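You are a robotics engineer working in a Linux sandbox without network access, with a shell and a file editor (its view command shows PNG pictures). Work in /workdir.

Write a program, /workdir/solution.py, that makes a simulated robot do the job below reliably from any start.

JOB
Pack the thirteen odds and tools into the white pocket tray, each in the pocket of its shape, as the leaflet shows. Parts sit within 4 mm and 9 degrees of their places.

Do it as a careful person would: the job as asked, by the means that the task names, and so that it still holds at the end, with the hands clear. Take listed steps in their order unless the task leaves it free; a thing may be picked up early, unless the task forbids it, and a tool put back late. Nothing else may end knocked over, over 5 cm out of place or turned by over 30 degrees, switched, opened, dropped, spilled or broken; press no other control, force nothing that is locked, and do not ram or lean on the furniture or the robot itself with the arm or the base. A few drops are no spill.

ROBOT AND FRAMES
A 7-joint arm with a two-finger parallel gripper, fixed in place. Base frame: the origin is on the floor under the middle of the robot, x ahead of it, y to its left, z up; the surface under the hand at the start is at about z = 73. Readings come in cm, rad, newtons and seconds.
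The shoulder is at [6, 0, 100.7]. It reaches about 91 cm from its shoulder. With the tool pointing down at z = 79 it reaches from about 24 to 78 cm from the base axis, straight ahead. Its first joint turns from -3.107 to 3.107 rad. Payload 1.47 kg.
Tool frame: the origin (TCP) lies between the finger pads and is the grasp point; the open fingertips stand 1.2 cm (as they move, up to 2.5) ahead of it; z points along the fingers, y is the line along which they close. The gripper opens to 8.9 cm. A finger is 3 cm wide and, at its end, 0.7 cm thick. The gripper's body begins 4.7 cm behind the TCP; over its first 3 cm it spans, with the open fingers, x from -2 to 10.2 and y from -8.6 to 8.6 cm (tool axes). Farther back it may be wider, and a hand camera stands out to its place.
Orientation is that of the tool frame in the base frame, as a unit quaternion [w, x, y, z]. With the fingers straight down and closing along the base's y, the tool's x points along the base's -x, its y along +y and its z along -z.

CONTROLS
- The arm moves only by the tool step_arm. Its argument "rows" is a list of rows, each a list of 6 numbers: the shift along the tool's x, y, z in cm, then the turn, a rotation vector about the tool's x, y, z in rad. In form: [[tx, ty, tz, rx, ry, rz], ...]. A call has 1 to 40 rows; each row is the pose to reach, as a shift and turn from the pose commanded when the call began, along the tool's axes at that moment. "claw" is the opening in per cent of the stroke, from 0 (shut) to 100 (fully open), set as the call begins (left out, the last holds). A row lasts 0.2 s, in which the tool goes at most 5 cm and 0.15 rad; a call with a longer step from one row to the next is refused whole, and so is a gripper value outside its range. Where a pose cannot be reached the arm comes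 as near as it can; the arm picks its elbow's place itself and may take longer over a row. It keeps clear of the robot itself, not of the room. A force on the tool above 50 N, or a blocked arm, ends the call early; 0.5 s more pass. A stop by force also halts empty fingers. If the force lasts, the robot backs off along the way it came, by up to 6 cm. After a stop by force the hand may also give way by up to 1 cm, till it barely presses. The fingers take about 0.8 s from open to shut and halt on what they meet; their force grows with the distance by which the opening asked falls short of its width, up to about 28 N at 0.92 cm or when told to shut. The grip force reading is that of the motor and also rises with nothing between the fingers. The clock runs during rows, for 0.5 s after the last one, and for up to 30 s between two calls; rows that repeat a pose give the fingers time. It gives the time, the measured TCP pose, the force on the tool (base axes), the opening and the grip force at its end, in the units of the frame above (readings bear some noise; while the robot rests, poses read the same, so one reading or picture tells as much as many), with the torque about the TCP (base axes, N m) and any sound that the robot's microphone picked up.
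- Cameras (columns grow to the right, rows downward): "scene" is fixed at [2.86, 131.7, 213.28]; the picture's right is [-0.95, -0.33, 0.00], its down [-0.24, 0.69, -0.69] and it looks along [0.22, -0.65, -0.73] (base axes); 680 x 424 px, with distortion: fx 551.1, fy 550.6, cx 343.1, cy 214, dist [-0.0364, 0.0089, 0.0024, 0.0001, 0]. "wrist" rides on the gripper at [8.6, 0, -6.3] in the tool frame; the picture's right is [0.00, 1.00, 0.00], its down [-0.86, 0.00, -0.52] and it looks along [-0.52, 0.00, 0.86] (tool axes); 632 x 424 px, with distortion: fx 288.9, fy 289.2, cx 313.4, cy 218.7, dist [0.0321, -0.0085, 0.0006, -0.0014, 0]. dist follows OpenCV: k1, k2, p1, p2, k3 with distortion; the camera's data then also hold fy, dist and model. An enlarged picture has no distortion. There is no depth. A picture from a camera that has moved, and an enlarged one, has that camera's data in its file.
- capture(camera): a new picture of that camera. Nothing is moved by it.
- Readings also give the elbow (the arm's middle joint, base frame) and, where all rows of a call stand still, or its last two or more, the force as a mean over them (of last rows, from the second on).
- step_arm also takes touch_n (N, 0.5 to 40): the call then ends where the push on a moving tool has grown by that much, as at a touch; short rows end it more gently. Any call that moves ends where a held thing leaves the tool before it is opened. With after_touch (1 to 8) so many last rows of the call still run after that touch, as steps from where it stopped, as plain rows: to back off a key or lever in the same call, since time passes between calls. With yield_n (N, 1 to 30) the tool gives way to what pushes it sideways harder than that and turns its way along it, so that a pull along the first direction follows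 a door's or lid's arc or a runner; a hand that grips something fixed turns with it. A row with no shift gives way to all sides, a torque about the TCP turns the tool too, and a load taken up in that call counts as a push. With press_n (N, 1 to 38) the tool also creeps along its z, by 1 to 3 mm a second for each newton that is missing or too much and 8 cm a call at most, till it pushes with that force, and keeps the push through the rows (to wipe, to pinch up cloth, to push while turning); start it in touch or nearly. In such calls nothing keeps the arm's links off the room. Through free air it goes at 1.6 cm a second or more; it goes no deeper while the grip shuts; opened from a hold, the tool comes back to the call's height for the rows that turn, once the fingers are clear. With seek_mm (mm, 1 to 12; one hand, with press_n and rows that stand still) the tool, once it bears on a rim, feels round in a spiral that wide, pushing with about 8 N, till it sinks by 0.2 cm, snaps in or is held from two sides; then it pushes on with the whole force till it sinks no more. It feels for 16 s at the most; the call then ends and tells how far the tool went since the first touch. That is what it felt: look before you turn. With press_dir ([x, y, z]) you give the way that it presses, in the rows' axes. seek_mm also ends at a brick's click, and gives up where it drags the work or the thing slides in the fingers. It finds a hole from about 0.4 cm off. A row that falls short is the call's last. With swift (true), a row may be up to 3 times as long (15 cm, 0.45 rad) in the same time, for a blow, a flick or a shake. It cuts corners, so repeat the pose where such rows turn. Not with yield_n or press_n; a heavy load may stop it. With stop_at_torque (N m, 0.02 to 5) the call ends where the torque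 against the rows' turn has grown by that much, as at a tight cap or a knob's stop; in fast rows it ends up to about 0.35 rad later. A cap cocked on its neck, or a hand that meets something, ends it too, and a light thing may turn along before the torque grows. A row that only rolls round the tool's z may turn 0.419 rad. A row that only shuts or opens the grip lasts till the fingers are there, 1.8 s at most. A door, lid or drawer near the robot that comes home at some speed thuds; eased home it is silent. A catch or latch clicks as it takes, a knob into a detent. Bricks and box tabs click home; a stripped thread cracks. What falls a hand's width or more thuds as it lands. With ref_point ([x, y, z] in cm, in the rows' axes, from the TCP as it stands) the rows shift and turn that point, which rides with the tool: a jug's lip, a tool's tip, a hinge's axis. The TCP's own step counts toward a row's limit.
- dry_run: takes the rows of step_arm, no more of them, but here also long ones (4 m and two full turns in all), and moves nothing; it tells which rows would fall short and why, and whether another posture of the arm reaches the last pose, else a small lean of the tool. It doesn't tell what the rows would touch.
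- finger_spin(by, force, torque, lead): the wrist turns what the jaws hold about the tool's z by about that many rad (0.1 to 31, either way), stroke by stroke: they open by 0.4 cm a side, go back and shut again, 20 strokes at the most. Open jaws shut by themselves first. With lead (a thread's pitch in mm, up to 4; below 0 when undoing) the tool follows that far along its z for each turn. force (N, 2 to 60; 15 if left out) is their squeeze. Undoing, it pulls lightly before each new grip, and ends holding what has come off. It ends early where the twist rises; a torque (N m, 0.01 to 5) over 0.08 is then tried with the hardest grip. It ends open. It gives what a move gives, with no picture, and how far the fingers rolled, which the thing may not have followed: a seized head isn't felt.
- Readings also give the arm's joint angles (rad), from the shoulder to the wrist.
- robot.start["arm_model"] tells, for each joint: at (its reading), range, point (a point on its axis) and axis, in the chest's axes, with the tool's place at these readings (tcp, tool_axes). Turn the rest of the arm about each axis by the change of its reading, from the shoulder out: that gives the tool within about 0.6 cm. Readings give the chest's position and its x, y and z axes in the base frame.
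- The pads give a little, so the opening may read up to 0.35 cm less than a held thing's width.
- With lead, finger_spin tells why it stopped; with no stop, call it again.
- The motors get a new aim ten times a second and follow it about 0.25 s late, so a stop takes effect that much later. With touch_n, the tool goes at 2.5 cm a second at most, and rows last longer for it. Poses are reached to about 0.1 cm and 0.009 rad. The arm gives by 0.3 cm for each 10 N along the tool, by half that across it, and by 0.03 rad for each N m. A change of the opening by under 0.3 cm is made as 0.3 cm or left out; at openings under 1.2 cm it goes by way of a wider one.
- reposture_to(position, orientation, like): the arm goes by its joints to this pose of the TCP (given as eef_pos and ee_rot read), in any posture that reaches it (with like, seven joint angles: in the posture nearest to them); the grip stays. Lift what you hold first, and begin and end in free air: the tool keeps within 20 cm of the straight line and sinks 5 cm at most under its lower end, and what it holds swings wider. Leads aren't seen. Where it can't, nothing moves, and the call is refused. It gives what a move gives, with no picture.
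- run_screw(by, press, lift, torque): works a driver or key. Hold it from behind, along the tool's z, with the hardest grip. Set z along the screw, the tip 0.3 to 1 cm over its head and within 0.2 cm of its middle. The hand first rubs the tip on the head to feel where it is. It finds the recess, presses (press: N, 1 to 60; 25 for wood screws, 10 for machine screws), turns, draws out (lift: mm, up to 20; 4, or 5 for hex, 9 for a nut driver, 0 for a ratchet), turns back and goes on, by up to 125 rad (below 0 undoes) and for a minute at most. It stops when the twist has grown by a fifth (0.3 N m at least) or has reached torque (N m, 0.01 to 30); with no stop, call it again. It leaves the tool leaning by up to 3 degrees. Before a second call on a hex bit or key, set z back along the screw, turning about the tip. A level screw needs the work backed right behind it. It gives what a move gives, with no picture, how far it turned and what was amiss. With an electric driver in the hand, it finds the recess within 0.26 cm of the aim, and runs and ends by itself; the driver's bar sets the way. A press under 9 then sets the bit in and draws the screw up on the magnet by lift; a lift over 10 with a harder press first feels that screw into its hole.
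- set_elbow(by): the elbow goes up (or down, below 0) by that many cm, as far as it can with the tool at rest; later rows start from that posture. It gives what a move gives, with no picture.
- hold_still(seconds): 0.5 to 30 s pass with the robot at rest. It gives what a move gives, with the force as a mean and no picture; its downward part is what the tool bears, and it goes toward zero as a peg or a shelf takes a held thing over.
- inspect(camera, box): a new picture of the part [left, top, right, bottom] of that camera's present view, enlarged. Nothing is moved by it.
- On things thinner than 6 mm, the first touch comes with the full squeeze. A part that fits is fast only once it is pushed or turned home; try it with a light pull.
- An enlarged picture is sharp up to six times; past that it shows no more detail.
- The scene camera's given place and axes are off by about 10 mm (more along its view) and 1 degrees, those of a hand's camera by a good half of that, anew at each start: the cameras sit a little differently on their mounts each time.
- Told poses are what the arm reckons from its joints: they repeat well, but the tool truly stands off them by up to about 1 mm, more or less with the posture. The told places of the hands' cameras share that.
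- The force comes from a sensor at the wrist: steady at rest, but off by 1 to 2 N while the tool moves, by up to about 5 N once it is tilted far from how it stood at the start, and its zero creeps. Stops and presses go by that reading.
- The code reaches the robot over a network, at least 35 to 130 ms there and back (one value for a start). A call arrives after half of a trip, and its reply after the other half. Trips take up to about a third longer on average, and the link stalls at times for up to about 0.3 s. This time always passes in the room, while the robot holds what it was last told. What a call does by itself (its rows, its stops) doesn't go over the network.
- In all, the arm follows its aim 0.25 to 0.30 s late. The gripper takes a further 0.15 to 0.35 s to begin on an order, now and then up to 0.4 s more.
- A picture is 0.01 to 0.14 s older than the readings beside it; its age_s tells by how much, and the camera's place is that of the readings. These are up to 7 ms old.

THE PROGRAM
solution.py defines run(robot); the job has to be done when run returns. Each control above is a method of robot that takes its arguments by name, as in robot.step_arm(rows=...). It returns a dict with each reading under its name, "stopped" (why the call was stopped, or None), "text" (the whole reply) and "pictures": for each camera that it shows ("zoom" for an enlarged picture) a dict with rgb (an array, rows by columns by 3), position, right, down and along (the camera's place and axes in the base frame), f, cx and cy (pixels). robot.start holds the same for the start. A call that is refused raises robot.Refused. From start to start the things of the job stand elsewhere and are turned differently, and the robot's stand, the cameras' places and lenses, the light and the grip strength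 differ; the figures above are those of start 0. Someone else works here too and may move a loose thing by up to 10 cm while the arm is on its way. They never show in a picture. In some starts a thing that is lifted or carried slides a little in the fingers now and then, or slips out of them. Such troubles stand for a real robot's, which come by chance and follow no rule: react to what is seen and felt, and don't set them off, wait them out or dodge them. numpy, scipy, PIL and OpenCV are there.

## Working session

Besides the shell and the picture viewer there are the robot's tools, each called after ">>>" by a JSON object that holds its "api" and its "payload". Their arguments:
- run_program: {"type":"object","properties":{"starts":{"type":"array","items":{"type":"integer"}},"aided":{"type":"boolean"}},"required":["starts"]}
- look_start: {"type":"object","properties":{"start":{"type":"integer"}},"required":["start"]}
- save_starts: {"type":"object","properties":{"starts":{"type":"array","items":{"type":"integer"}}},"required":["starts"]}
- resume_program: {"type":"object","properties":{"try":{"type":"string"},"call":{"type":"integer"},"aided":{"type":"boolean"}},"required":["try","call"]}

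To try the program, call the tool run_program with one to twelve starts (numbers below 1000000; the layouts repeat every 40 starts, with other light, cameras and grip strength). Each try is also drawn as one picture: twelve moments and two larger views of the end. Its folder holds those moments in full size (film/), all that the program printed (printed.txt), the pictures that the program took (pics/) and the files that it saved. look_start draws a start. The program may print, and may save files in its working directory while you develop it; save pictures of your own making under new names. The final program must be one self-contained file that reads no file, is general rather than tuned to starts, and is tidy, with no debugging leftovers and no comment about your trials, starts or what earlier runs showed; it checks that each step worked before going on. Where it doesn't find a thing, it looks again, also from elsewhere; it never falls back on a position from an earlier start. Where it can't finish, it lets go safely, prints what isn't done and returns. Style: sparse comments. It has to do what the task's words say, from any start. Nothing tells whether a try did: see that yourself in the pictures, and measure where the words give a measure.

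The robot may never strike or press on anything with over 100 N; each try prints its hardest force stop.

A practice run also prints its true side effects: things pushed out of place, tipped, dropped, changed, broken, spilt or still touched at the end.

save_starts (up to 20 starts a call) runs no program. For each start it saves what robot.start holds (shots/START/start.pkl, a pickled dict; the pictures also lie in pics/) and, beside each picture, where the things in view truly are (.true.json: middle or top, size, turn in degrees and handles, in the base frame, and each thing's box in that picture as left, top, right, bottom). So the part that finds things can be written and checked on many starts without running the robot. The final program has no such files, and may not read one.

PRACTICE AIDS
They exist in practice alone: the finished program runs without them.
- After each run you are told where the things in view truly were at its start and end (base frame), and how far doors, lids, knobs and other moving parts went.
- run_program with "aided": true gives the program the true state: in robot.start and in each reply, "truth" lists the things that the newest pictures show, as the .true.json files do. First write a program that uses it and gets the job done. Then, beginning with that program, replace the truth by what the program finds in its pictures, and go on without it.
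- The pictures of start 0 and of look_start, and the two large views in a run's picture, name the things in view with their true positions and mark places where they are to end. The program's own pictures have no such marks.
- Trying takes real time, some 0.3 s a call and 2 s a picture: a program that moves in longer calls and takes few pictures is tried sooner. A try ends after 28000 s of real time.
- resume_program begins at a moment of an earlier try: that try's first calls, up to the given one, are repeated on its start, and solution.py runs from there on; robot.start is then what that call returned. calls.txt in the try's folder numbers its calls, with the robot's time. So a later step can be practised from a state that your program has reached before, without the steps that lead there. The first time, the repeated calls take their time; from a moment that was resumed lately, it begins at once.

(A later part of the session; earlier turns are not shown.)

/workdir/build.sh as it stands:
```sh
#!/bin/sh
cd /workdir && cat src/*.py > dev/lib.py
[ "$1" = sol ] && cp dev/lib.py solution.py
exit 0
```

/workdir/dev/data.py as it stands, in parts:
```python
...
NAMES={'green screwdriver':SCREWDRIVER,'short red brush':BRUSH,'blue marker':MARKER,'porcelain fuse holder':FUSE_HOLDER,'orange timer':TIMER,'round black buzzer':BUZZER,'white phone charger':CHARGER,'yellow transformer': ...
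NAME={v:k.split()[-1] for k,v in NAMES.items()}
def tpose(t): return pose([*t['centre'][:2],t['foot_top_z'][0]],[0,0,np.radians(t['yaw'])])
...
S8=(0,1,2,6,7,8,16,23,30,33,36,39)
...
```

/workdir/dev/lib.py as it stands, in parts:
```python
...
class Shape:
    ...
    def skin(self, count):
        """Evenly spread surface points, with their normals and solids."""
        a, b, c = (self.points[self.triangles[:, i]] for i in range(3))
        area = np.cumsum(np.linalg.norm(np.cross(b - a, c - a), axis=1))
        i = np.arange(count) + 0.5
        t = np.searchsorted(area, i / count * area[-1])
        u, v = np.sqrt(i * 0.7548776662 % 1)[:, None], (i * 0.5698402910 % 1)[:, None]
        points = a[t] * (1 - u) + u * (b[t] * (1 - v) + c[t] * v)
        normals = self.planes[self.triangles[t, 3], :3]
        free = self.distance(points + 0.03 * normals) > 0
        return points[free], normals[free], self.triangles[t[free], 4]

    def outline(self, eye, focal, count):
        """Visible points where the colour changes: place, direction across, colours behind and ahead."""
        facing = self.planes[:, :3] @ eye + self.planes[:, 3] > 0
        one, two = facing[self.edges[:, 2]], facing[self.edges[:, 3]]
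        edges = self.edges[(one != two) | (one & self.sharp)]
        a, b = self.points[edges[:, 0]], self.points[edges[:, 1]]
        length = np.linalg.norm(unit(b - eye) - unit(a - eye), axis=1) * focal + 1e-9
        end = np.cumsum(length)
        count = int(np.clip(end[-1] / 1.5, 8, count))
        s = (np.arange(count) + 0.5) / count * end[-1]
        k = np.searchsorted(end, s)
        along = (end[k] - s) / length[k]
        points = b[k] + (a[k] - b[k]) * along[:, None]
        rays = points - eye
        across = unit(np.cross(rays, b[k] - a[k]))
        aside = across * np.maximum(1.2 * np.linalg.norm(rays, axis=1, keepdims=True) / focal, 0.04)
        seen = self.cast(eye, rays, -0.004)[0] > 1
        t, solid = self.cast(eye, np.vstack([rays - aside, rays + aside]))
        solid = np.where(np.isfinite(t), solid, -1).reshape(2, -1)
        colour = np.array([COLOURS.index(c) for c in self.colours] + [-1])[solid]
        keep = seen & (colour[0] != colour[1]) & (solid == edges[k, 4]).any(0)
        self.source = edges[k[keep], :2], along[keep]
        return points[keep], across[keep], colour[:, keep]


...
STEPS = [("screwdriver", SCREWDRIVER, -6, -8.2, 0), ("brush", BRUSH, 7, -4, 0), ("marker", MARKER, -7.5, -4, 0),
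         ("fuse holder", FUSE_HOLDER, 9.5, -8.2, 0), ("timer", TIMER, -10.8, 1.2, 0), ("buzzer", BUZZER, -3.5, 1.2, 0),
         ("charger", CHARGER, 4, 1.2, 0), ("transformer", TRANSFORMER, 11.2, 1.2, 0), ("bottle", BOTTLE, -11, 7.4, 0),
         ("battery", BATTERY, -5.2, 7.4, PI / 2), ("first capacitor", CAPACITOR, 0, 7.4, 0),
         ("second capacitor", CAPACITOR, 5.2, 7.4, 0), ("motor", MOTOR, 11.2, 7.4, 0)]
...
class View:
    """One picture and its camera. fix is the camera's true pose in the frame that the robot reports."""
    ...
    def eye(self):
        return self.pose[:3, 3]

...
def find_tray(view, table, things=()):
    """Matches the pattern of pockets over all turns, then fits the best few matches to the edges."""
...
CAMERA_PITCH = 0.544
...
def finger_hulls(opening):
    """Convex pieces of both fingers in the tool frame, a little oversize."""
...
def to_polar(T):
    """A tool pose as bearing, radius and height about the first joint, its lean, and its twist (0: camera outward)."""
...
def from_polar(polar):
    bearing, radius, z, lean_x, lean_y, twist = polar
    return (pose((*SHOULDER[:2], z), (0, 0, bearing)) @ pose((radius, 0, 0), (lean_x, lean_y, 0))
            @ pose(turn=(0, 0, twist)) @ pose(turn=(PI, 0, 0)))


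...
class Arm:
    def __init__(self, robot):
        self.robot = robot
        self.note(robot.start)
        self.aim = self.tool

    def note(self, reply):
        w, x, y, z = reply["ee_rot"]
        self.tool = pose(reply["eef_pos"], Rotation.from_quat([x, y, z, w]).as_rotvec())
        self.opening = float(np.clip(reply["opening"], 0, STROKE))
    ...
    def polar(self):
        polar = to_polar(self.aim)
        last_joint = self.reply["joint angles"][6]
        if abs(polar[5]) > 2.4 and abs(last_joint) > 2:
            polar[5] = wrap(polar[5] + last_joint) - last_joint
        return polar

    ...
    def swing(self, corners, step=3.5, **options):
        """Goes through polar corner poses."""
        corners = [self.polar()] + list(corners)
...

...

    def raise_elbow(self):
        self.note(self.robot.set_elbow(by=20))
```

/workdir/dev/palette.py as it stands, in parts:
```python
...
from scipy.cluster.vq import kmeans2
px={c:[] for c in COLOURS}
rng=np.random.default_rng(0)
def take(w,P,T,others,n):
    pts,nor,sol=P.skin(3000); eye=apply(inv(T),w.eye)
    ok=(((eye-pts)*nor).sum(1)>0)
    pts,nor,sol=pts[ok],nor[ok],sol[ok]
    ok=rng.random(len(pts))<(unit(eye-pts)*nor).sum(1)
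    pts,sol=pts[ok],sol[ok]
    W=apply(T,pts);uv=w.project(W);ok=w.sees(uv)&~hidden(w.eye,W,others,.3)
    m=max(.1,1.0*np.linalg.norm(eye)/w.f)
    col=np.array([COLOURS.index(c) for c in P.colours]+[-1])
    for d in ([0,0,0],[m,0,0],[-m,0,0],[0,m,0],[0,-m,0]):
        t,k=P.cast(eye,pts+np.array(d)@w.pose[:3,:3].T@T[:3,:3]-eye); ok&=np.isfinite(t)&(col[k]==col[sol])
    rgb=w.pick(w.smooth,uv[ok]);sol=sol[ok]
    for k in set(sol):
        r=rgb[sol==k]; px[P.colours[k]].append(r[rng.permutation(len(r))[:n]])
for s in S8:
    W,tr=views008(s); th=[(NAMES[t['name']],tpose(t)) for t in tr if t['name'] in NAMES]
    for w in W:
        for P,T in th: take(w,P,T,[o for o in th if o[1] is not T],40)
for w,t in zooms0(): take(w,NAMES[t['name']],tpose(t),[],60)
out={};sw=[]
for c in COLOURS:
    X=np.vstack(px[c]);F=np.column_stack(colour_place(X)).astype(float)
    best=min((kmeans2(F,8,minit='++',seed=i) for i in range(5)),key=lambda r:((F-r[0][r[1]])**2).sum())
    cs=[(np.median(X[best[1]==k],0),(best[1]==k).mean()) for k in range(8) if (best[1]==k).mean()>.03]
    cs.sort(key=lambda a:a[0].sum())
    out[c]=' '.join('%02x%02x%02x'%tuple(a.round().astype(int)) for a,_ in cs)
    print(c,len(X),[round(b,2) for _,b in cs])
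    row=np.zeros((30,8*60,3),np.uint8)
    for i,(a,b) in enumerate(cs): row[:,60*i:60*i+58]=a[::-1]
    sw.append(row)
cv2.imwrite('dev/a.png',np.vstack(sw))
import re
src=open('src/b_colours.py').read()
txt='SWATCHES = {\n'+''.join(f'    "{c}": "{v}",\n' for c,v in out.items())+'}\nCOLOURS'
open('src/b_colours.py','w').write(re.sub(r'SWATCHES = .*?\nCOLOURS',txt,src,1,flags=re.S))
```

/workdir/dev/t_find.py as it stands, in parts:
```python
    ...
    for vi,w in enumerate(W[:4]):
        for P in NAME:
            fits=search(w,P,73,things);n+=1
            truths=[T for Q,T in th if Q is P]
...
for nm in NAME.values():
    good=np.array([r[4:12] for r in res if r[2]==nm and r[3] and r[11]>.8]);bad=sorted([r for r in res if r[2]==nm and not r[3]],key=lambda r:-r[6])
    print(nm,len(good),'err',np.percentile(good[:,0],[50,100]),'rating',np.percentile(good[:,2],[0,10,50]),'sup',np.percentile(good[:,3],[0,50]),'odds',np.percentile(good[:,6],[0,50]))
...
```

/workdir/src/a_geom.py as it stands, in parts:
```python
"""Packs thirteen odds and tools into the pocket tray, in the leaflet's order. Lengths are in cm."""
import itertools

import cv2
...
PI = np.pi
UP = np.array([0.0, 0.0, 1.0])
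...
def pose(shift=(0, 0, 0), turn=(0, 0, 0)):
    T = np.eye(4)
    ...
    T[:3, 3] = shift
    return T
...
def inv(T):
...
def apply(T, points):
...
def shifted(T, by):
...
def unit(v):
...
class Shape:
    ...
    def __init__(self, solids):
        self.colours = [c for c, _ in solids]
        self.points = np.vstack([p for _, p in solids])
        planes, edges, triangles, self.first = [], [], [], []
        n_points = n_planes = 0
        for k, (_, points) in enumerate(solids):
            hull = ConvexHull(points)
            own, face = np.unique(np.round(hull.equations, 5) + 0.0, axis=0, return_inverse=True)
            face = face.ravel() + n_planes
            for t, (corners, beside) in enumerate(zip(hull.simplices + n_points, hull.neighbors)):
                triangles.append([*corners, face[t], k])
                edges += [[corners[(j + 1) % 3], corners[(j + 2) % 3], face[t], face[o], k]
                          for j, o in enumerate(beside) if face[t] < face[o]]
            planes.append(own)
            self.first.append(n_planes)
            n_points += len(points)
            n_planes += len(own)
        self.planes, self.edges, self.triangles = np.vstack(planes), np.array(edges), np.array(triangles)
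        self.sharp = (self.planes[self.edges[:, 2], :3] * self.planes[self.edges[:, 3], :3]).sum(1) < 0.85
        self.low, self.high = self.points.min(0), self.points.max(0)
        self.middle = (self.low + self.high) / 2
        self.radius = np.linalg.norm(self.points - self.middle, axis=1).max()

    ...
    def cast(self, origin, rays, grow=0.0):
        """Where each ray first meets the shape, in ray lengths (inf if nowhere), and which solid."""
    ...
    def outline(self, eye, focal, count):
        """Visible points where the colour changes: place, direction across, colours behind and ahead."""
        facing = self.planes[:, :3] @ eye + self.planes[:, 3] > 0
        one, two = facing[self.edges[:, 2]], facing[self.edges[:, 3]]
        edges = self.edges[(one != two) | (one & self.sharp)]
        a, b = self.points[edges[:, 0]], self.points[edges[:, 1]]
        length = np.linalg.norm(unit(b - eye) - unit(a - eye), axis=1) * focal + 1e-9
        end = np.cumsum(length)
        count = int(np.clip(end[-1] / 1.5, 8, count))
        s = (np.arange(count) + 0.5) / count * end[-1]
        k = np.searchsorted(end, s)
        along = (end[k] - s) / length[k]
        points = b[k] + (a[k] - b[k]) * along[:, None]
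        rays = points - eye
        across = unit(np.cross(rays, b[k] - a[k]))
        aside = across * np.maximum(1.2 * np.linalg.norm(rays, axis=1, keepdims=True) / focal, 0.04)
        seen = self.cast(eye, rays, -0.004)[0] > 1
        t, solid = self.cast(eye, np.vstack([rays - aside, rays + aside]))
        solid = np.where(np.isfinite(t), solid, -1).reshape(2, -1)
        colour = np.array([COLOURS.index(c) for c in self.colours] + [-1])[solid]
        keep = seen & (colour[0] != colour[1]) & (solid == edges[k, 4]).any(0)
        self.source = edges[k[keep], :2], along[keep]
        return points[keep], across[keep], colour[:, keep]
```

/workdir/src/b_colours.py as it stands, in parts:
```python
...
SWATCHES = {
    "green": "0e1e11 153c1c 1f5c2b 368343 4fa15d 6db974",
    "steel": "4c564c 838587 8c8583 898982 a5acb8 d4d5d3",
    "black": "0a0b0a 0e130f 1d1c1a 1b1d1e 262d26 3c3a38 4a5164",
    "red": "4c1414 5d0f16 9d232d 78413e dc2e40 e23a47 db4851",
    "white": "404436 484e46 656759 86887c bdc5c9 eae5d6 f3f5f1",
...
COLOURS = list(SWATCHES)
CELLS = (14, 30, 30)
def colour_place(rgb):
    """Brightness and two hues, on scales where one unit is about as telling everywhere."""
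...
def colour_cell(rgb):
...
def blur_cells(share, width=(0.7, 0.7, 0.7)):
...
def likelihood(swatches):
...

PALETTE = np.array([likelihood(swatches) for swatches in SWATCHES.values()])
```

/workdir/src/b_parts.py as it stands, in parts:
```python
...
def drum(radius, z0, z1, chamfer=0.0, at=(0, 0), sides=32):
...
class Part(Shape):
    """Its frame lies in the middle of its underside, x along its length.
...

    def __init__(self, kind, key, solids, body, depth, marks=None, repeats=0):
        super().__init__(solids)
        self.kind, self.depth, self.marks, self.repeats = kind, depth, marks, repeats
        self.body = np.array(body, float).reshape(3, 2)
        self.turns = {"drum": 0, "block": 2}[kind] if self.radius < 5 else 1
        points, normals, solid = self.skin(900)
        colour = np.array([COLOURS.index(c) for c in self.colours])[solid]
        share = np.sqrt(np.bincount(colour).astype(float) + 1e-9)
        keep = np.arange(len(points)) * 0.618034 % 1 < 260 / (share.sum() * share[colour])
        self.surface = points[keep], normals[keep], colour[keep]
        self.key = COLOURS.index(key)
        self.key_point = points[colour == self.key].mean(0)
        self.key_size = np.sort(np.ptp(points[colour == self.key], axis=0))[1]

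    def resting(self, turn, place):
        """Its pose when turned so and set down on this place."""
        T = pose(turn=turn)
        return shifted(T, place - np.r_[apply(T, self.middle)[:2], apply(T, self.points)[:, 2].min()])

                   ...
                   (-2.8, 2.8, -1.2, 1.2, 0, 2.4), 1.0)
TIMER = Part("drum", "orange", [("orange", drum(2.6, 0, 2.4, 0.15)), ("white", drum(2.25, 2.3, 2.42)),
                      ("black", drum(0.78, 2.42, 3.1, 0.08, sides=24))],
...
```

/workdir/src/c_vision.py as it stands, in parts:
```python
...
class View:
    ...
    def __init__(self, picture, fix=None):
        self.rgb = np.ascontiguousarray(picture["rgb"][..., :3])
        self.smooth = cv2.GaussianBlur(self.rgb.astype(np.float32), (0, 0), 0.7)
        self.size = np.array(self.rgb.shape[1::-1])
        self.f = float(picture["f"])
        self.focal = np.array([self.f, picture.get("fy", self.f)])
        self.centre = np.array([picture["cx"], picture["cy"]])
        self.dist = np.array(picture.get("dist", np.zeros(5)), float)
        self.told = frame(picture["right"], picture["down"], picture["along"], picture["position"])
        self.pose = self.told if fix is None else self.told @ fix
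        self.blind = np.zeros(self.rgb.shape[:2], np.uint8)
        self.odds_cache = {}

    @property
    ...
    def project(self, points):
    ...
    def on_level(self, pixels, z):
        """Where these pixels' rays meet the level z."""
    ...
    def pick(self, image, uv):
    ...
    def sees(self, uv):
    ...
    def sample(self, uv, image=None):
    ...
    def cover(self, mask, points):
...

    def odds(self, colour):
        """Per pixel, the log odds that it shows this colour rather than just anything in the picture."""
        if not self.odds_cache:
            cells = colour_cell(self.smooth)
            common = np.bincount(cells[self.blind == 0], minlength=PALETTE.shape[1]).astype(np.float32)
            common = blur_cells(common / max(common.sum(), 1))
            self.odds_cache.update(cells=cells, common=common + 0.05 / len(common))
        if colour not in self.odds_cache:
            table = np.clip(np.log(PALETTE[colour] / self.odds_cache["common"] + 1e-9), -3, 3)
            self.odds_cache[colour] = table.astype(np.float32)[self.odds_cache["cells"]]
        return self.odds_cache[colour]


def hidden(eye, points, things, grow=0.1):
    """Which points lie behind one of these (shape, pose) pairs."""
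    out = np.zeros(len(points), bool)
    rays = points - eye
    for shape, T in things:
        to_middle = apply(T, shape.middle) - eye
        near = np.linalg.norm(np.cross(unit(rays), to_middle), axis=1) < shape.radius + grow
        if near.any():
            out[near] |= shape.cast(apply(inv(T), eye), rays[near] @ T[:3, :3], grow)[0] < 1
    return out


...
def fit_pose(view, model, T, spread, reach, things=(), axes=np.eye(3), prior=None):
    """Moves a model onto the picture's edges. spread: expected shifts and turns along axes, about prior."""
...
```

View /workdir/dev/a.jpg

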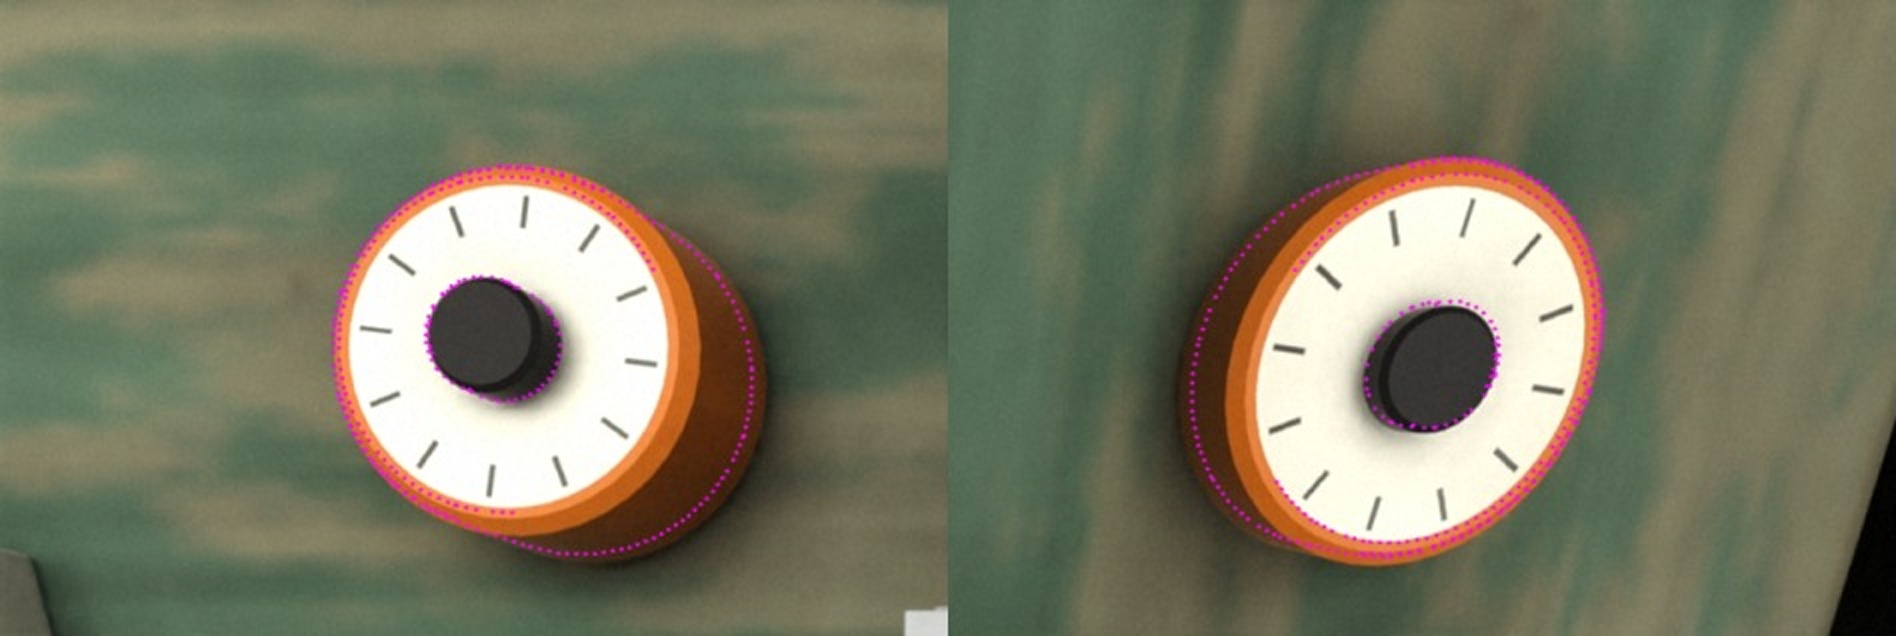

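```bash
cd /workdir && python - <<'E'
import re
s=open('dev/palette.py').read()
s=s.replace("px={c:[] for c in COLOURS}","px={(c,l):[] for c in COLOURS for l in (0,1)}")
s=s.replace("    pts,sol=pts[ok],sol[ok]\n","    pts,sol,lit=pts[ok],sol[ok],(nor[ok]@T[2,:3]>.55)\n")
s=s.replace("m=max(.1,1.0*","m=max(.08,.8*")
s=s.replace("""sol=sol[ok]
    for k in set(sol):
        r=rgb[sol==k]; px[P.colours[k]].append(r[rng.permutation(len(r))[:n]])""","""sol=sol[ok];lit=lit[ok]
    for k in set(sol):
      for l in (0,1):
        r=rgb[(sol==k)&(lit==l)]; px[P.colours[k],l].append(r[rng.permutation(len(r))[:n]])""")
s=s.replace("for P,T in th: take(w,P,T,[o for o in th if o[1] is not T],40)","for P,T in th: take(w,P,refine(w,P,T),[o for o in th if o[1] is not T],25)")
s=s.replace("take(w,NAMES[t['name']],tpose(t),[],60)","take(w,NAMES[t['name']],refine(w,NAMES[t['name']],tpose(t)),[],40)")
s=s.replace("for s in S8:","def refine(w,P,T):\n    return T\nfor s in S8:")
a=s.index('out={};sw=[]')
s=s[:a]+'''out={};sw=[]
for c in COLOURS:
  out[c]=[];row=np.zeros((30,11*60,3),np.uint8)
  for l in (0,1):
    X=np.vstack(px[c,l])
    if len(X)<60: X=np.vstack(px[c,1-l])*(.5,1.8)[l]
    X=np.clip(X,0,255);F=np.column_stack(colour_place(X)).astype(float)
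    best=min((kmeans2(F,5,minit='++',seed=i) for i in range(5)),key=lambda r:((F-r[0][r[1]])**2).sum())
    cs=[(np.median(X[best[1]==k],0),(best[1]==k).mean()) for k in range(5) if (best[1]==k).mean()>.05]
    cs.sort(key=lambda a:a[0].sum())
    out[c].append(' '.join('%02x%02x%02x'%tuple(a.round().astype(int)) for a,_ in cs))
    print(c,l,len(X),np.round([b for _,b in cs],2))
    for i,(a,b) in enumerate(cs): row[:,60*(i+6*l):60*(i+6*l)+58]=a[::-1]
  sw.append(row)
cv2.imwrite('dev/a.png',np.vstack(sw))
import re
src=open('src/b_colours.py').read()
txt='SWATCHES = {\\n'+''.join(f'    "{c}": ("{v[0]}", "{v[1]}"),\\n' for c,v in out.items())+'}\\nCOLOURS'
open('src/b_colours.py','w').write(re.sub(r'SWATCHES = .*?\\nCOLOURS',txt,src,count=1,flags=re.S))
'''
open('dev/palette.py','w').write(s)
E
python dev/palette.py > /dev/null
python - <<'E'
s=open('/workdir/src/b_colours.py').read()
s=s.replace('PALETTE = np.array([likelihood(swatches) for swatches in SWATCHES.values()])','PALETTE = np.array([[likelihood(swatches) for swatches in pair] for pair in SWATCHES.values()])')
s=s.replace('SWATCHES = {','# How each material looks on faces that point sideways, and on those that point up.\nSWATCHES = {')
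open('/workdir/src/b_colours.py','w').write(s)
s=open('/workdir/src/c_vision.py').read()
a=s.index('    def odds(');b=s.index('def hidden')
s=s[:a]+'''    def odds(self, colour, lit=0.5):
        """Per pixel, the log odds that it shows this material rather than just anything in the picture."""
        if not self.odds_cache:
            cells = colour_cell(self.smooth)
            common = np.bincount(cells[(self.blind | self.known) == 0], minlength=np.prod(CELLS)).astype(np.float32)
            common = blur_cells(common / max(common.sum(), 1))
            self.odds_cache.update(cells=cells, common=common + 0.05 / len(common))
        if (colour, lit) not in self.odds_cache:
            share = np.clip(lit, 0.04, 0.96)
            table = np.log(np.array([1 - share, share]) @ PALETTE[colour] / self.odds_cache["common"] + 1e-9)
            self.odds_cache[colour, lit] = np.clip(table, -3, 3).astype(np.float32)[self.odds_cache["cells"]]
        return self.odds_cache[colour, lit]


'''+s[b:]
s=s.replace("        self.odds_cache = {}\n","        self.known = np.zeros_like(self.blind)\n        self.odds_cache = {}\n")
open('/workdir/src/c_vision.py','w').write(s)
s=open('/workdir/src/b_parts.py').read()
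import re
s=re.sub(r'Part\("(\w+)", "\w+", ',r'Part("\1", ',s).replace('kind, key, solids','kind, solids')
a=s.index('        self.key = ');b=s.index('\n    def resting')
s=s[:a]+s[b:]
s=s.replace('drum(2.6, 0, 2.4, 0.15)), ("white", drum(2.25, 2.3, 2.42))','drum(2.6, 0, 2.4, 0.25)), ("white", drum(2.2, 2.3, 2.42))')
open('/workdir/src/b_parts.py','w').write(s)
E
cat > src/c_zfind.py <<'E'


# ---------------------------------------------------------------- finding parts

PER_CM = 3.0


@functools.lru_cache(None)
def top_layers(part, tumble):
    """The part from above: for each material its colour, its height and a fine mask."""
    T = part.resting(tumble, np.zeros(3))
    half = int((part.radius + 1.2) * PER_CM)
    steps = np.arange(-3 * half - 1, 3 * half + 2) / (3 * PER_CM)
    spots = np.dstack([*np.meshgrid(steps, steps), np.zeros((len(steps),) * 2)]).reshape(-1, 3)
    t, solid = part.cast(apply(inv(T), 200 * UP), (spots - 200 * UP) @ T[:3, :3])
    colour = np.where(np.isfinite(t), part.colours[solid], -1)
    return [(c, np.median(200 * (1 - t[colour == c])), np.float32(colour == c).reshape(len(steps), -1))
            for c in set(colour) - {-1} if (colour == c).sum() > 20]


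@functools.lru_cache(None)
def top_patterns(part, tumble, yaw):
    layers = top_layers(part, tumble)
    total = sum(mask.sum() ** 0.3 for _, _, mask in layers)
    patterns = []
    for _, _, mask in layers:
        size = len(mask)
        turned = cv2.warpAffine(mask, cv2.getRotationMatrix2D((size // 2,) * 2, -np.degrees(yaw), 1), (size, size))
        small = cv2.resize(turned, (size // 3,) * 2, interpolation=cv2.INTER_AREA)
        around = np.maximum(cv2.GaussianBlur(small, (0, 0), 0.6 * PER_CM) - small, 0)
        patterns.append((small / small.sum() - 0.5 * around / around.sum()) * mask.sum() ** 0.3 / total)
    return patterns


def sightings(view, part, level, tumble, centre, radius, mask, count):
    """Poses where the picture, seen from above, is most like the part's top."""
    low, high = centre[:2] - radius - part.radius - 1, centre[:2] + radius + part.radius + 1
    x, y = np.meshgrid(*(np.arange(a, b, 1 / PER_CM) for a, b in zip(low, high)))
    maps = []
    for colour, height, _ in top_layers(part, tumble):
        uv = view.project(np.dstack([x, y, np.full_like(x, level + height)]))
        maps.append(view.sample(uv, view.odds(colour, 1)) * (view.sees(uv) & (view.pick(mask, uv) == 0)))
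    turns = 1 if any(tumble) else part.turns
    yaws = np.arange(0, 2 * PI / turns - 0.01, PI / (20 if part.radius > 5 else 12)) if turns else [0.0]
    scores = np.array([sum(cv2.filter2D(odds, -1, pattern) for odds, pattern in zip(maps, top_patterns(part, tumble, yaw)))
                       for yaw in yaws])
    best = scores.max(0) * (np.hypot(x - centre[0], y - centre[1]) < radius)
    peaks = np.argwhere((best == maximum_filter(best, 7)) & (best > 0.3))
    peaks = sorted(map(tuple, peaks), key=lambda p: -best[p])[:count]
    return [pose((x[p], y[p], level), (0, 0, yaws[scores[:, p[0], p[1]].argmax()])) @ part.resting(tumble, np.zeros(3))
            for p in peaks]


def colour_votes(view, part, T, shifts, mask):
    """For each shift in the picture and each point of the part's near side: the odds of its colour there."""
    points, normals, colour = part.surface
    facing = (unit(apply(inv(T), view.eye) - points) * normals).sum(1)
    keep = facing > 0.15
    kinds = 2 * colour[keep] + (normals[keep] @ T[2, :3] > 0.55)
    uv = view.project(apply(T, points[keep])) + shifts[:, None]
    seen = view.sees(uv) & (view.pick(mask, uv) == 0)
    votes = np.zeros(seen.shape, np.float32)
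    for kind in set(kinds):
        votes[:, kinds == kind] = view.pick(view.odds(kind // 2, kind % 2), uv[:, kinds == kind])
    return votes * seen, seen, facing[keep], colour[keep]


def slide(view, part, T, mask):
    """Shifts a pose a little to where its colours agree best."""
    middle = apply(T, part.middle)
    shifts = (np.argwhere(np.ones((5, 5))) - 2) * 0.22 * view.f / np.linalg.norm(middle - view.eye)
    votes, _, facing, _ = colour_votes(view, part, T, shifts, mask)
    score = votes @ facing / facing.sum() - 0.02 * np.abs(np.argwhere(np.ones((5, 5))) - 2).sum(1)
    moved = view.on_level([view.project(middle) + shifts[score.argmax()]], middle[2])[0]
    return score.max(), shifted(T, moved - middle)


def judge(view, part, fit, mask):
    """Rates a fit by its outline and its colours, from 0 to 1."""
    votes, seen, facing, colour = colour_votes(view, part, fit.T, np.zeros((1, 2)), mask)
    weight = facing * seen[0]
    agree = np.clip(votes[0] / 2 + 0.75, 0, 1)
    each = [(agree @ (weight * (colour == c)) + 1) / (weight[colour == c].sum() + 2) for c in set(colour)]
    fit.visible = weight.sum() / facing.sum()
    fit.colour = (agree @ weight / max(weight.sum(), 1), min(each), votes[0] @ weight / max(weight.sum(), 1))
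    fit.rating = fit.support * np.sqrt(fit.colour[0] * fit.colour[1])
    return fit


def search(view, part, level, centre, radius, things, tumbles=((0, 0, 0),)):
    """Fits of the part lying on this level within radius of centre, best first."""
    mask = np.zeros_like(view.blind)
    for shape, T in things:
        view.cover(mask, apply(T, shape.points))
    guesses = [slide(view, part, T, mask) for tumble in tumbles
               for T in sightings(view, part, level, tumble, centre, radius, mask, 8)]
    guesses.sort(key=lambda guess: -guess[0])
    fits = [judge(view, part, fit_pose(view, part, T, (1, 1, 0.05, 0.01, 0.01, 0.3), 0.4, things), mask)
            for score, T in guesses[:3 + len(tumbles)] if score > -0.3]
    return sorted(fits, key=lambda fit: -fit.rating)
E
python - <<'E'
import re
s=open('/workdir/src/a_geom.py').read()
s=s.replace('import itertools\n','import functools\nimport itertools\n')
s=s.replace("self.colours = [c for c, _ in solids]","self.colours = np.array([COLOURS.index(c) for c, _ in solids])")
s=s.replace("np.array([COLOURS.index(c) for c in self.colours] + [-1])[solid]","np.append(self.colours, -1)[solid]")
open('/workdir/src/a_geom.py','w').write(s)
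s=open('/workdir/src/b_parts.py').read()
s=s.replace("np.array([COLOURS.index(c) for c in self.colours])[solid]","self.colours[solid]")
open('/workdir/src/b_parts.py','w').write(s)
s=open('/workdir/dev/palette.py').read()
s=s.replace("np.array([COLOURS.index(c) for c in P.colours]+[-1])","np.append(P.colours,-1)").replace("px[P.colours[k],l]","px[COLOURS[P.colours[k]],l]")
open('/workdir/dev/palette.py','w').write(s)
s=open('/workdir/dev/t_find.py').read()
s=s.replace("        for P in NAME:","        w.cover(w.known,apply(tray,things[0][0].points))\n        for P in NAME:").replace("search(w,P,73,things)","search(w,P,73,w.on_level([w.centre],73)[0],45,things)")
s=s.replace("if r[2]==nm and not r[3]]","if r[2]==nm and not r[3] and r[11]>.7]")
open('/workdir/dev/t_find.py','w').write(s)
E
./build.sh; python dev/t_find.py
```

```text
missed 2 3 battery 0.95 [500. 348.] 0.67
missed 6 0 bottle 1.0 [352.  27.] 0.79
missed 23 1 bottle 1.0 [555. 164.] 0.83
missed 39 1 brush 0.93 [596. 396.] 0.85
missed 39 1 bottle 0.97 [599. 105.] 0.63
0.27584342948264545
screwdriver 22 err [0.168 0.254] rating [0.317 0.503 0.634] sup [0.371 0.678] odds [2.006 2.434]
      (6, 2) [88.073 -1.374  0.336  0.437  0.813  0.726  0.331  1.   ] [411.  35.]
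      (23, 3) [0.517 0.077 0.271 0.311 0.907 0.837 1.592 0.73 ] [581. 247.]
      (16, 2) [80.512  0.485  0.263  0.401  0.932  0.462  1.451  0.724] [376.  12.]
brush 23 err [0.204 0.303] rating [0.473 0.665 0.737] sup [0.504 0.779] odds [2.265 2.675]
      (0, 0) [43.985 -2.739  0.211  0.388  0.627  0.473 -0.089  0.741] [322.   8.]
      (0, 3) [50.589 -2.3    0.197  0.37   0.589  0.484 -0.349  1.   ] [ 67. 367.]
      (16, 3) [44.079 -0.074  0.189  0.391  0.576  0.405 -0.348  0.86 ] [ 54. 407.]
marker 25 err [0.131 0.186] rating [0.487 0.627 0.754] sup [0.564 0.842] odds [0.914 1.688]
      (33, 1) [ 2.312 -3.137  0.503  0.72   0.714  0.683  0.324  0.833] [349. 246.]
      (7, 0) [ 2.529 -3.138  0.343  0.57   0.687  0.527  0.183  1.   ] [116. 104.]
      (39, 1) [2.51  3.134 0.318 0.556 0.704 0.463 0.314 1.   ] [280. 224.]
holder 19 err [0.098 0.169] rating [0.589 0.672 0.807] sup [0.758 0.904] odds [1.478 1.766]
      (16, 2) [50.181  0.711  0.386  0.553  0.717  0.68   0.37   0.769] [ 19. 124.]
      (2, 0) [38.693  0.087  0.36   0.448  0.833  0.776  1.007  1.   ] [118.  31.]
      (1, 0) [72.671  0.912  0.353  0.481  0.773  0.697  0.87   0.851] [65. 13.]
timer 19 err [0.119 0.194] rating [0.221 0.244 0.343] sup [0.496 0.613] odds [-0.137  0.959]
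      (39, 0) [60.194  0.     0.022  0.213  0.489  0.022 -0.325  1.   ] [158. 158.]
      (0, 0) [50.342  0.     0.014  0.133  0.536  0.022 -0.237  1.   ] [155. 121.]
      (16, 0) [47.575  0.     0.014  0.124  0.526  0.023 -0.386  1.   ] [192. 267.]
buzzer 21 err [0.119 0.284] rating [0.62  0.663 0.735] sup [0.706 0.799] odds [0.863 1.832]
      (2, 0) [12.427  0.     0.294  0.507  0.749  0.45   0.592  1.   ] [264.  21.]
      (2, 1) [14.931  0.     0.266  0.512  0.726  0.372  0.481  1.   ] [570. 145.]
      (1, 1) [31.802  0.     0.264  0.488  0.74   0.396  0.376  1.   ] [516.  62.]
charger 21 err [0.149 0.279] rating [0.545 0.59  0.8  ] sup [0.764 0.912] odds [0.608 1.252]
      (2, 2) [59.283  1.419  0.38   0.509  0.762  0.732  0.255  1.   ] [77. 91.]
      (7, 0) [25.824  1.35   0.373  0.483  0.849  0.7    0.652  1.   ] [157.  33.]
      (23, 2) [63.728 -1.033  0.363  0.443  0.833  0.807  0.687  1.   ] [57. 82.]
transformer 21 err [0.115 0.171] rating [0.593 0.727 0.78 ] sup [0.755 0.84 ] odds [2.233 2.56 ]
      (39, 0) [67.323  1.27   0.164  0.339  0.628  0.371  0.181  1.   ] [126. 361.]
      (8, 2) [39.415 -0.057  0.117  0.308  0.643  0.223  0.488  1.   ] [529.  95.]
      (8, 2) [36.747 -0.07   0.111  0.247  0.65   0.31   0.553  1.   ] [510.  76.]
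bottle 18 err [0.115 0.226] rating [0.591 0.664 0.783] sup [0.661 0.826] odds [1.638 2.534]
      (6, 0) [ 0.139 -0.246  0.522  0.581  0.937  0.863  2.517  1.   ] [352.  28.]
      (39, 1) [1.634 0.097 0.275 0.486 0.652 0.492 0.748 1.   ] [587. 108.]
      (0, 3) [1.436 1.172 0.273 0.408 0.72  0.623 0.944 1.   ] [529. 301.]
battery 16 err [0.144 0.28 ] rating [0.294 0.311 0.545] sup [0.588 0.741] odds [1.253 1.924]
      (2, 3) [1.044 1.039 0.17  0.292 0.66  0.511 0.819 1.   ] [502. 342.]
      (39, 2) [53.51   0.765  0.077  0.178  0.502  0.37  -0.169  1.   ] [338. 198.]
      (30, 1) [15.241  1.435  0.052  0.256  0.475  0.086 -0.289  1.   ] [382. 195.]
capacitor 41 err [0.131 0.458] rating [0.318 0.506 0.665] sup [0.43  0.758] odds [0.475 2.165]
      (8, 2) [28.774  0.     0.443  0.497  0.946  0.841  1.     1.   ] [239. 197.]
      (2, 2) [27.972  0.     0.431  0.439  1.     0.962  2.615  1.   ] [343. 200.]
      (6, 0) [21.405  0.     0.424  0.522  0.874  0.754  1.648  1.   ] [499.  98.]
motor 22 err [0.128 0.22 ] rating [0.305 0.369 0.58 ] sup [0.594 0.765] odds [0.406 1.31 ]
      (39, 2) [42.112  0.     0.44   0.708  0.865  0.447  1.733  1.   ] [222. 161.]
      (39, 0) [41.115  0.     0.293  0.539  0.83   0.356  1.274  1.   ] [473. 181.]
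      (36, 2) [57.155  0.     0.291  0.428  0.693  0.666  0.581  1.   ] [316. 231.]
```

View /workdir/dev/a.png

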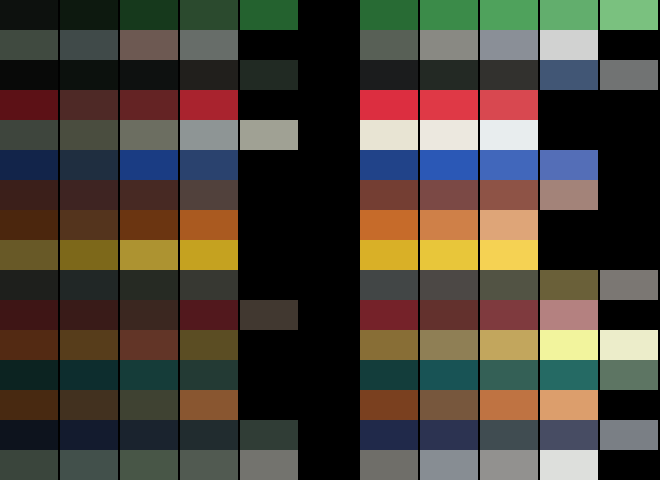

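```bash
cd /workdir
ls runs/008_start1/pics; cat runs/008_start1/pics/*002*json | head -30; df -h /workdir | tail -1; du -sh runs; cat runs/008_start1/calls.txt | cut -c1-200 | head; python - <<'E'
import pickle,cv2,glob,numpy as np
V=pickle.load(open('runs/008_start1/views.pkl','rb'))
for f in sorted(glob.glob('runs/008_start1/pics/*wrist*g')):
    a=cv2.imread(f)[:,:,::-1]; print(f,min(np.abs(a.astype(int)-v['rgb']).mean() for v in V))
print({k:v for k,v in V[0].items() if k not in('rgb','truth')})
E
```

```text
000_scene.json
000_scene.png
000_wrist.json
000_wrist.png
004_wrist.json
004_wrist.png
006_wrist.json
006_wrist.png
009_wrist.json
009_wrist.png
011_wrist.json
011_wrist.png
014_wrist.json
014_wrist.png
016_wrist.json
016_wrist.png
019_wrist.json
019_wrist.png
021_wrist.json
021_wrist.png
/dev/vda        252G  2.0G   80G   3% /
395M	runs
1 6.8 s step_arm
2 7.7 s set_elbow
3 7.7 s capture
4 10.7 s step_arm
5 10.7 s capture
6 14.9 s step_arm
7 15.0 s capture
8 19.2 s step_arm
9 19.2 s capture
10 22.0 s step_arm
runs/008_start1/pics/000_wrist.png 54.737680121009475
runs/008_start1/pics/004_wrist.png 0.0
runs/008_start1/pics/006_wrist.png 0.0
runs/008_start1/pics/009_wrist.png 0.0
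runs/008_start1/pics/011_wrist.png 0.0
runs/008_start1/pics/014_wrist.png 0.0
runs/008_start1/pics/016_wrist.png 0.0
runs/008_start1/pics/019_wrist.png 0.0
runs/008_start1/pics/021_wrist.png 0.0
{'position': array([ 57.51, -16.6 , 114.8 ]), 'right': array([-3.059e-01, -9.521e-01, -4.000e-04]), 'down': array([-9.521e-01,  3.059e-01,  5.000e-04]), 'along': array([-4.e-04,  5.e-04, -1.e+00]), 'f': 288.9, 'cx': 313.4, 'cy': 218.7, 'fy': 289.2, 'dist': array([ 0.0321, -0.0085,  0.0006, -0.0014,  0.    ]), 'model': 'radial', 'age_s': 0.05, 'name': 'mid', 'tool': array([[ 8.15223943e-01, -3.05300521e-01,  4.92139731e-01,
         5.36000000e+01],
       [-2.61858376e-01, -9.52255623e-01, -1.56969486e-01,
        -1.54500000e+01],
       [ 5.16565692e-01, -9.05627787e-04, -8.56247082e-01,
         1.05000000e+02],
       [ 0.00000000e+00,  0.00000000e+00,  0.00000000e+00,
         1.00000000e+00]]), 'aim': array([[ 8.14180897e-01, -3.07524333e-01,  4.92481728e-01,
         5.35770108e+01],
       [-2.63131744e-01, -9.51540217e-01, -1.59163125e-01,
        -1.53762167e+01],
       [ 5.17562704e-01,  1.04786325e-16, -8.55645281e-01,
         1.05000000e+02],
       [ 0.00000000e+00,  0.00000000e+00,  0.00000000e+00,
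         1.00000000e+00]]), 'open': 0.64, 'q': [-0.44, -0.293, 0.119, 2.316, 0.068, 0.576, -0.052]}cat: 'runs/008_start1/pics/*002*json': No such file or directory
```

```bash
cd /workdir && python - <<'E'
s=open('src/a_geom.py').read()
s=s.replace("points + 0.03 * normals","points + 0.004 * normals").replace("        self.source = edges[k[keep], :2], along[keep]\n","")
open('src/a_geom.py','w').write(s)
s=open('src/d_arm.py').read()
s=s.replace('''        self.aim = self.tool

    def note''','''        self.aim = self.tool
        self.mount = inv(self.tool) @ View(robot.start["pictures"]["wrist"]).told
        self.fix = np.eye(4)

    def note''',1)
s=s.replace('''    def raise_elbow''','''    def view(self, picture, tool, opening):
        view = View(picture, self.fix)
        view.tool, view.reading, view.opening = view.told @ inv(self.mount), tool, opening
        for piece in finger_hulls(opening):
            view.cover(view.blind, apply(view.tool, piece))
        return view

    def look(self, box=None):
        if box is None:
            picture = self.robot.capture(camera="wrist")["pictures"]["wrist"]
        else:
            picture = self.robot.inspect(camera="wrist", box=[int(v) for v in box])["pictures"]["zoom"]
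        return self.view(picture, self.tool, self.opening)

    def raise_elbow''')
open('src/d_arm.py','w').write(s)
E
cat > dev/log_tail.py <<'E'


LOG = []
_look = Arm.look


class _Spy:
    def __init__(self, robot):
        self.r = robot; self.start = robot.start; self.Refused = robot.Refused; self.n = 0; self.truth = robot.start.get('truth')

    def __getattr__(self, name):
        def call(**kw):
            self.n += 1
            out = getattr(self.r, name)(**kw)
            self.truth = out.get('truth', self.truth)
            e = dict(n=self.n, call=name, kw={k: v for k, v in kw.items() if k != 'rows'}, rows=len(kw.get('rows', ())),
                     out={k: v for k, v in out.items() if k != 'pictures'},
                     pic={c: {k: v for k, v in p.items() if k != 'rgb'} for c, p in out.get('pictures', {}).items()})
            LOG.append(e)
            return out
        return call


def _dump():
    import pickle
    pickle.dump(LOG, open('log.pkl', 'wb'))


def _look2(self, box=None):
    v = _look(self, box)
    LOG[-1].update(tool=self.tool, aim=self.aim, opening=self.opening, fix=self.fix, mount=self.mount)
    return v


Arm.look = _look2
E
cat > dev/collect.py <<'E'


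def run(robot):
    robot=_Spy(robot)
    arm=Arm(robot)
    fits=[find_tray(View(p),73) for p in robot.start['pictures'].values()]
    T=max(fits,key=lambda f:f.support*min(1,f.seen/200)).T
    c=to_polar(T)
    p=arm.polar(); p[2]=max(p[2],104); p[1]=min(p[1],45)
    way=[p]
    for db,r,lean in ((0,41,0),(.6,39,0),(.45,56,.3),(0,56,.3),(-.45,56,.3),(-.6,39,0)):
        ok=arm.swing(way+[np.array([c[0]+db,r,105,0,lean-CAMERA_PITCH,0])],opening=8.9,settle=2)
        if way: arm.raise_elbow()
        way=[]
        if not ok: print('short',db,r,arm.reply['text'])
        arm.look()
    for tw,z,lean in ((-2.2,87,0),(-1.1,91,0.3),(1.1,91,0.3),(2.2,87,0)):
        A=from_polar([c[0],c[1]-2,z,0,0,tw])@pose(turn=(0,lean,0))
        ok=arm.swing([to_polar(A)],settle=2); arm.look()
        if not ok: print('short',tw,arm.reply['text'])
    _dump()
E
./build.sh; cat dev/lib.py dev/log_tail.py dev/collect.py > solution.py; python -c "import solution"
```

```text
(no output)
```

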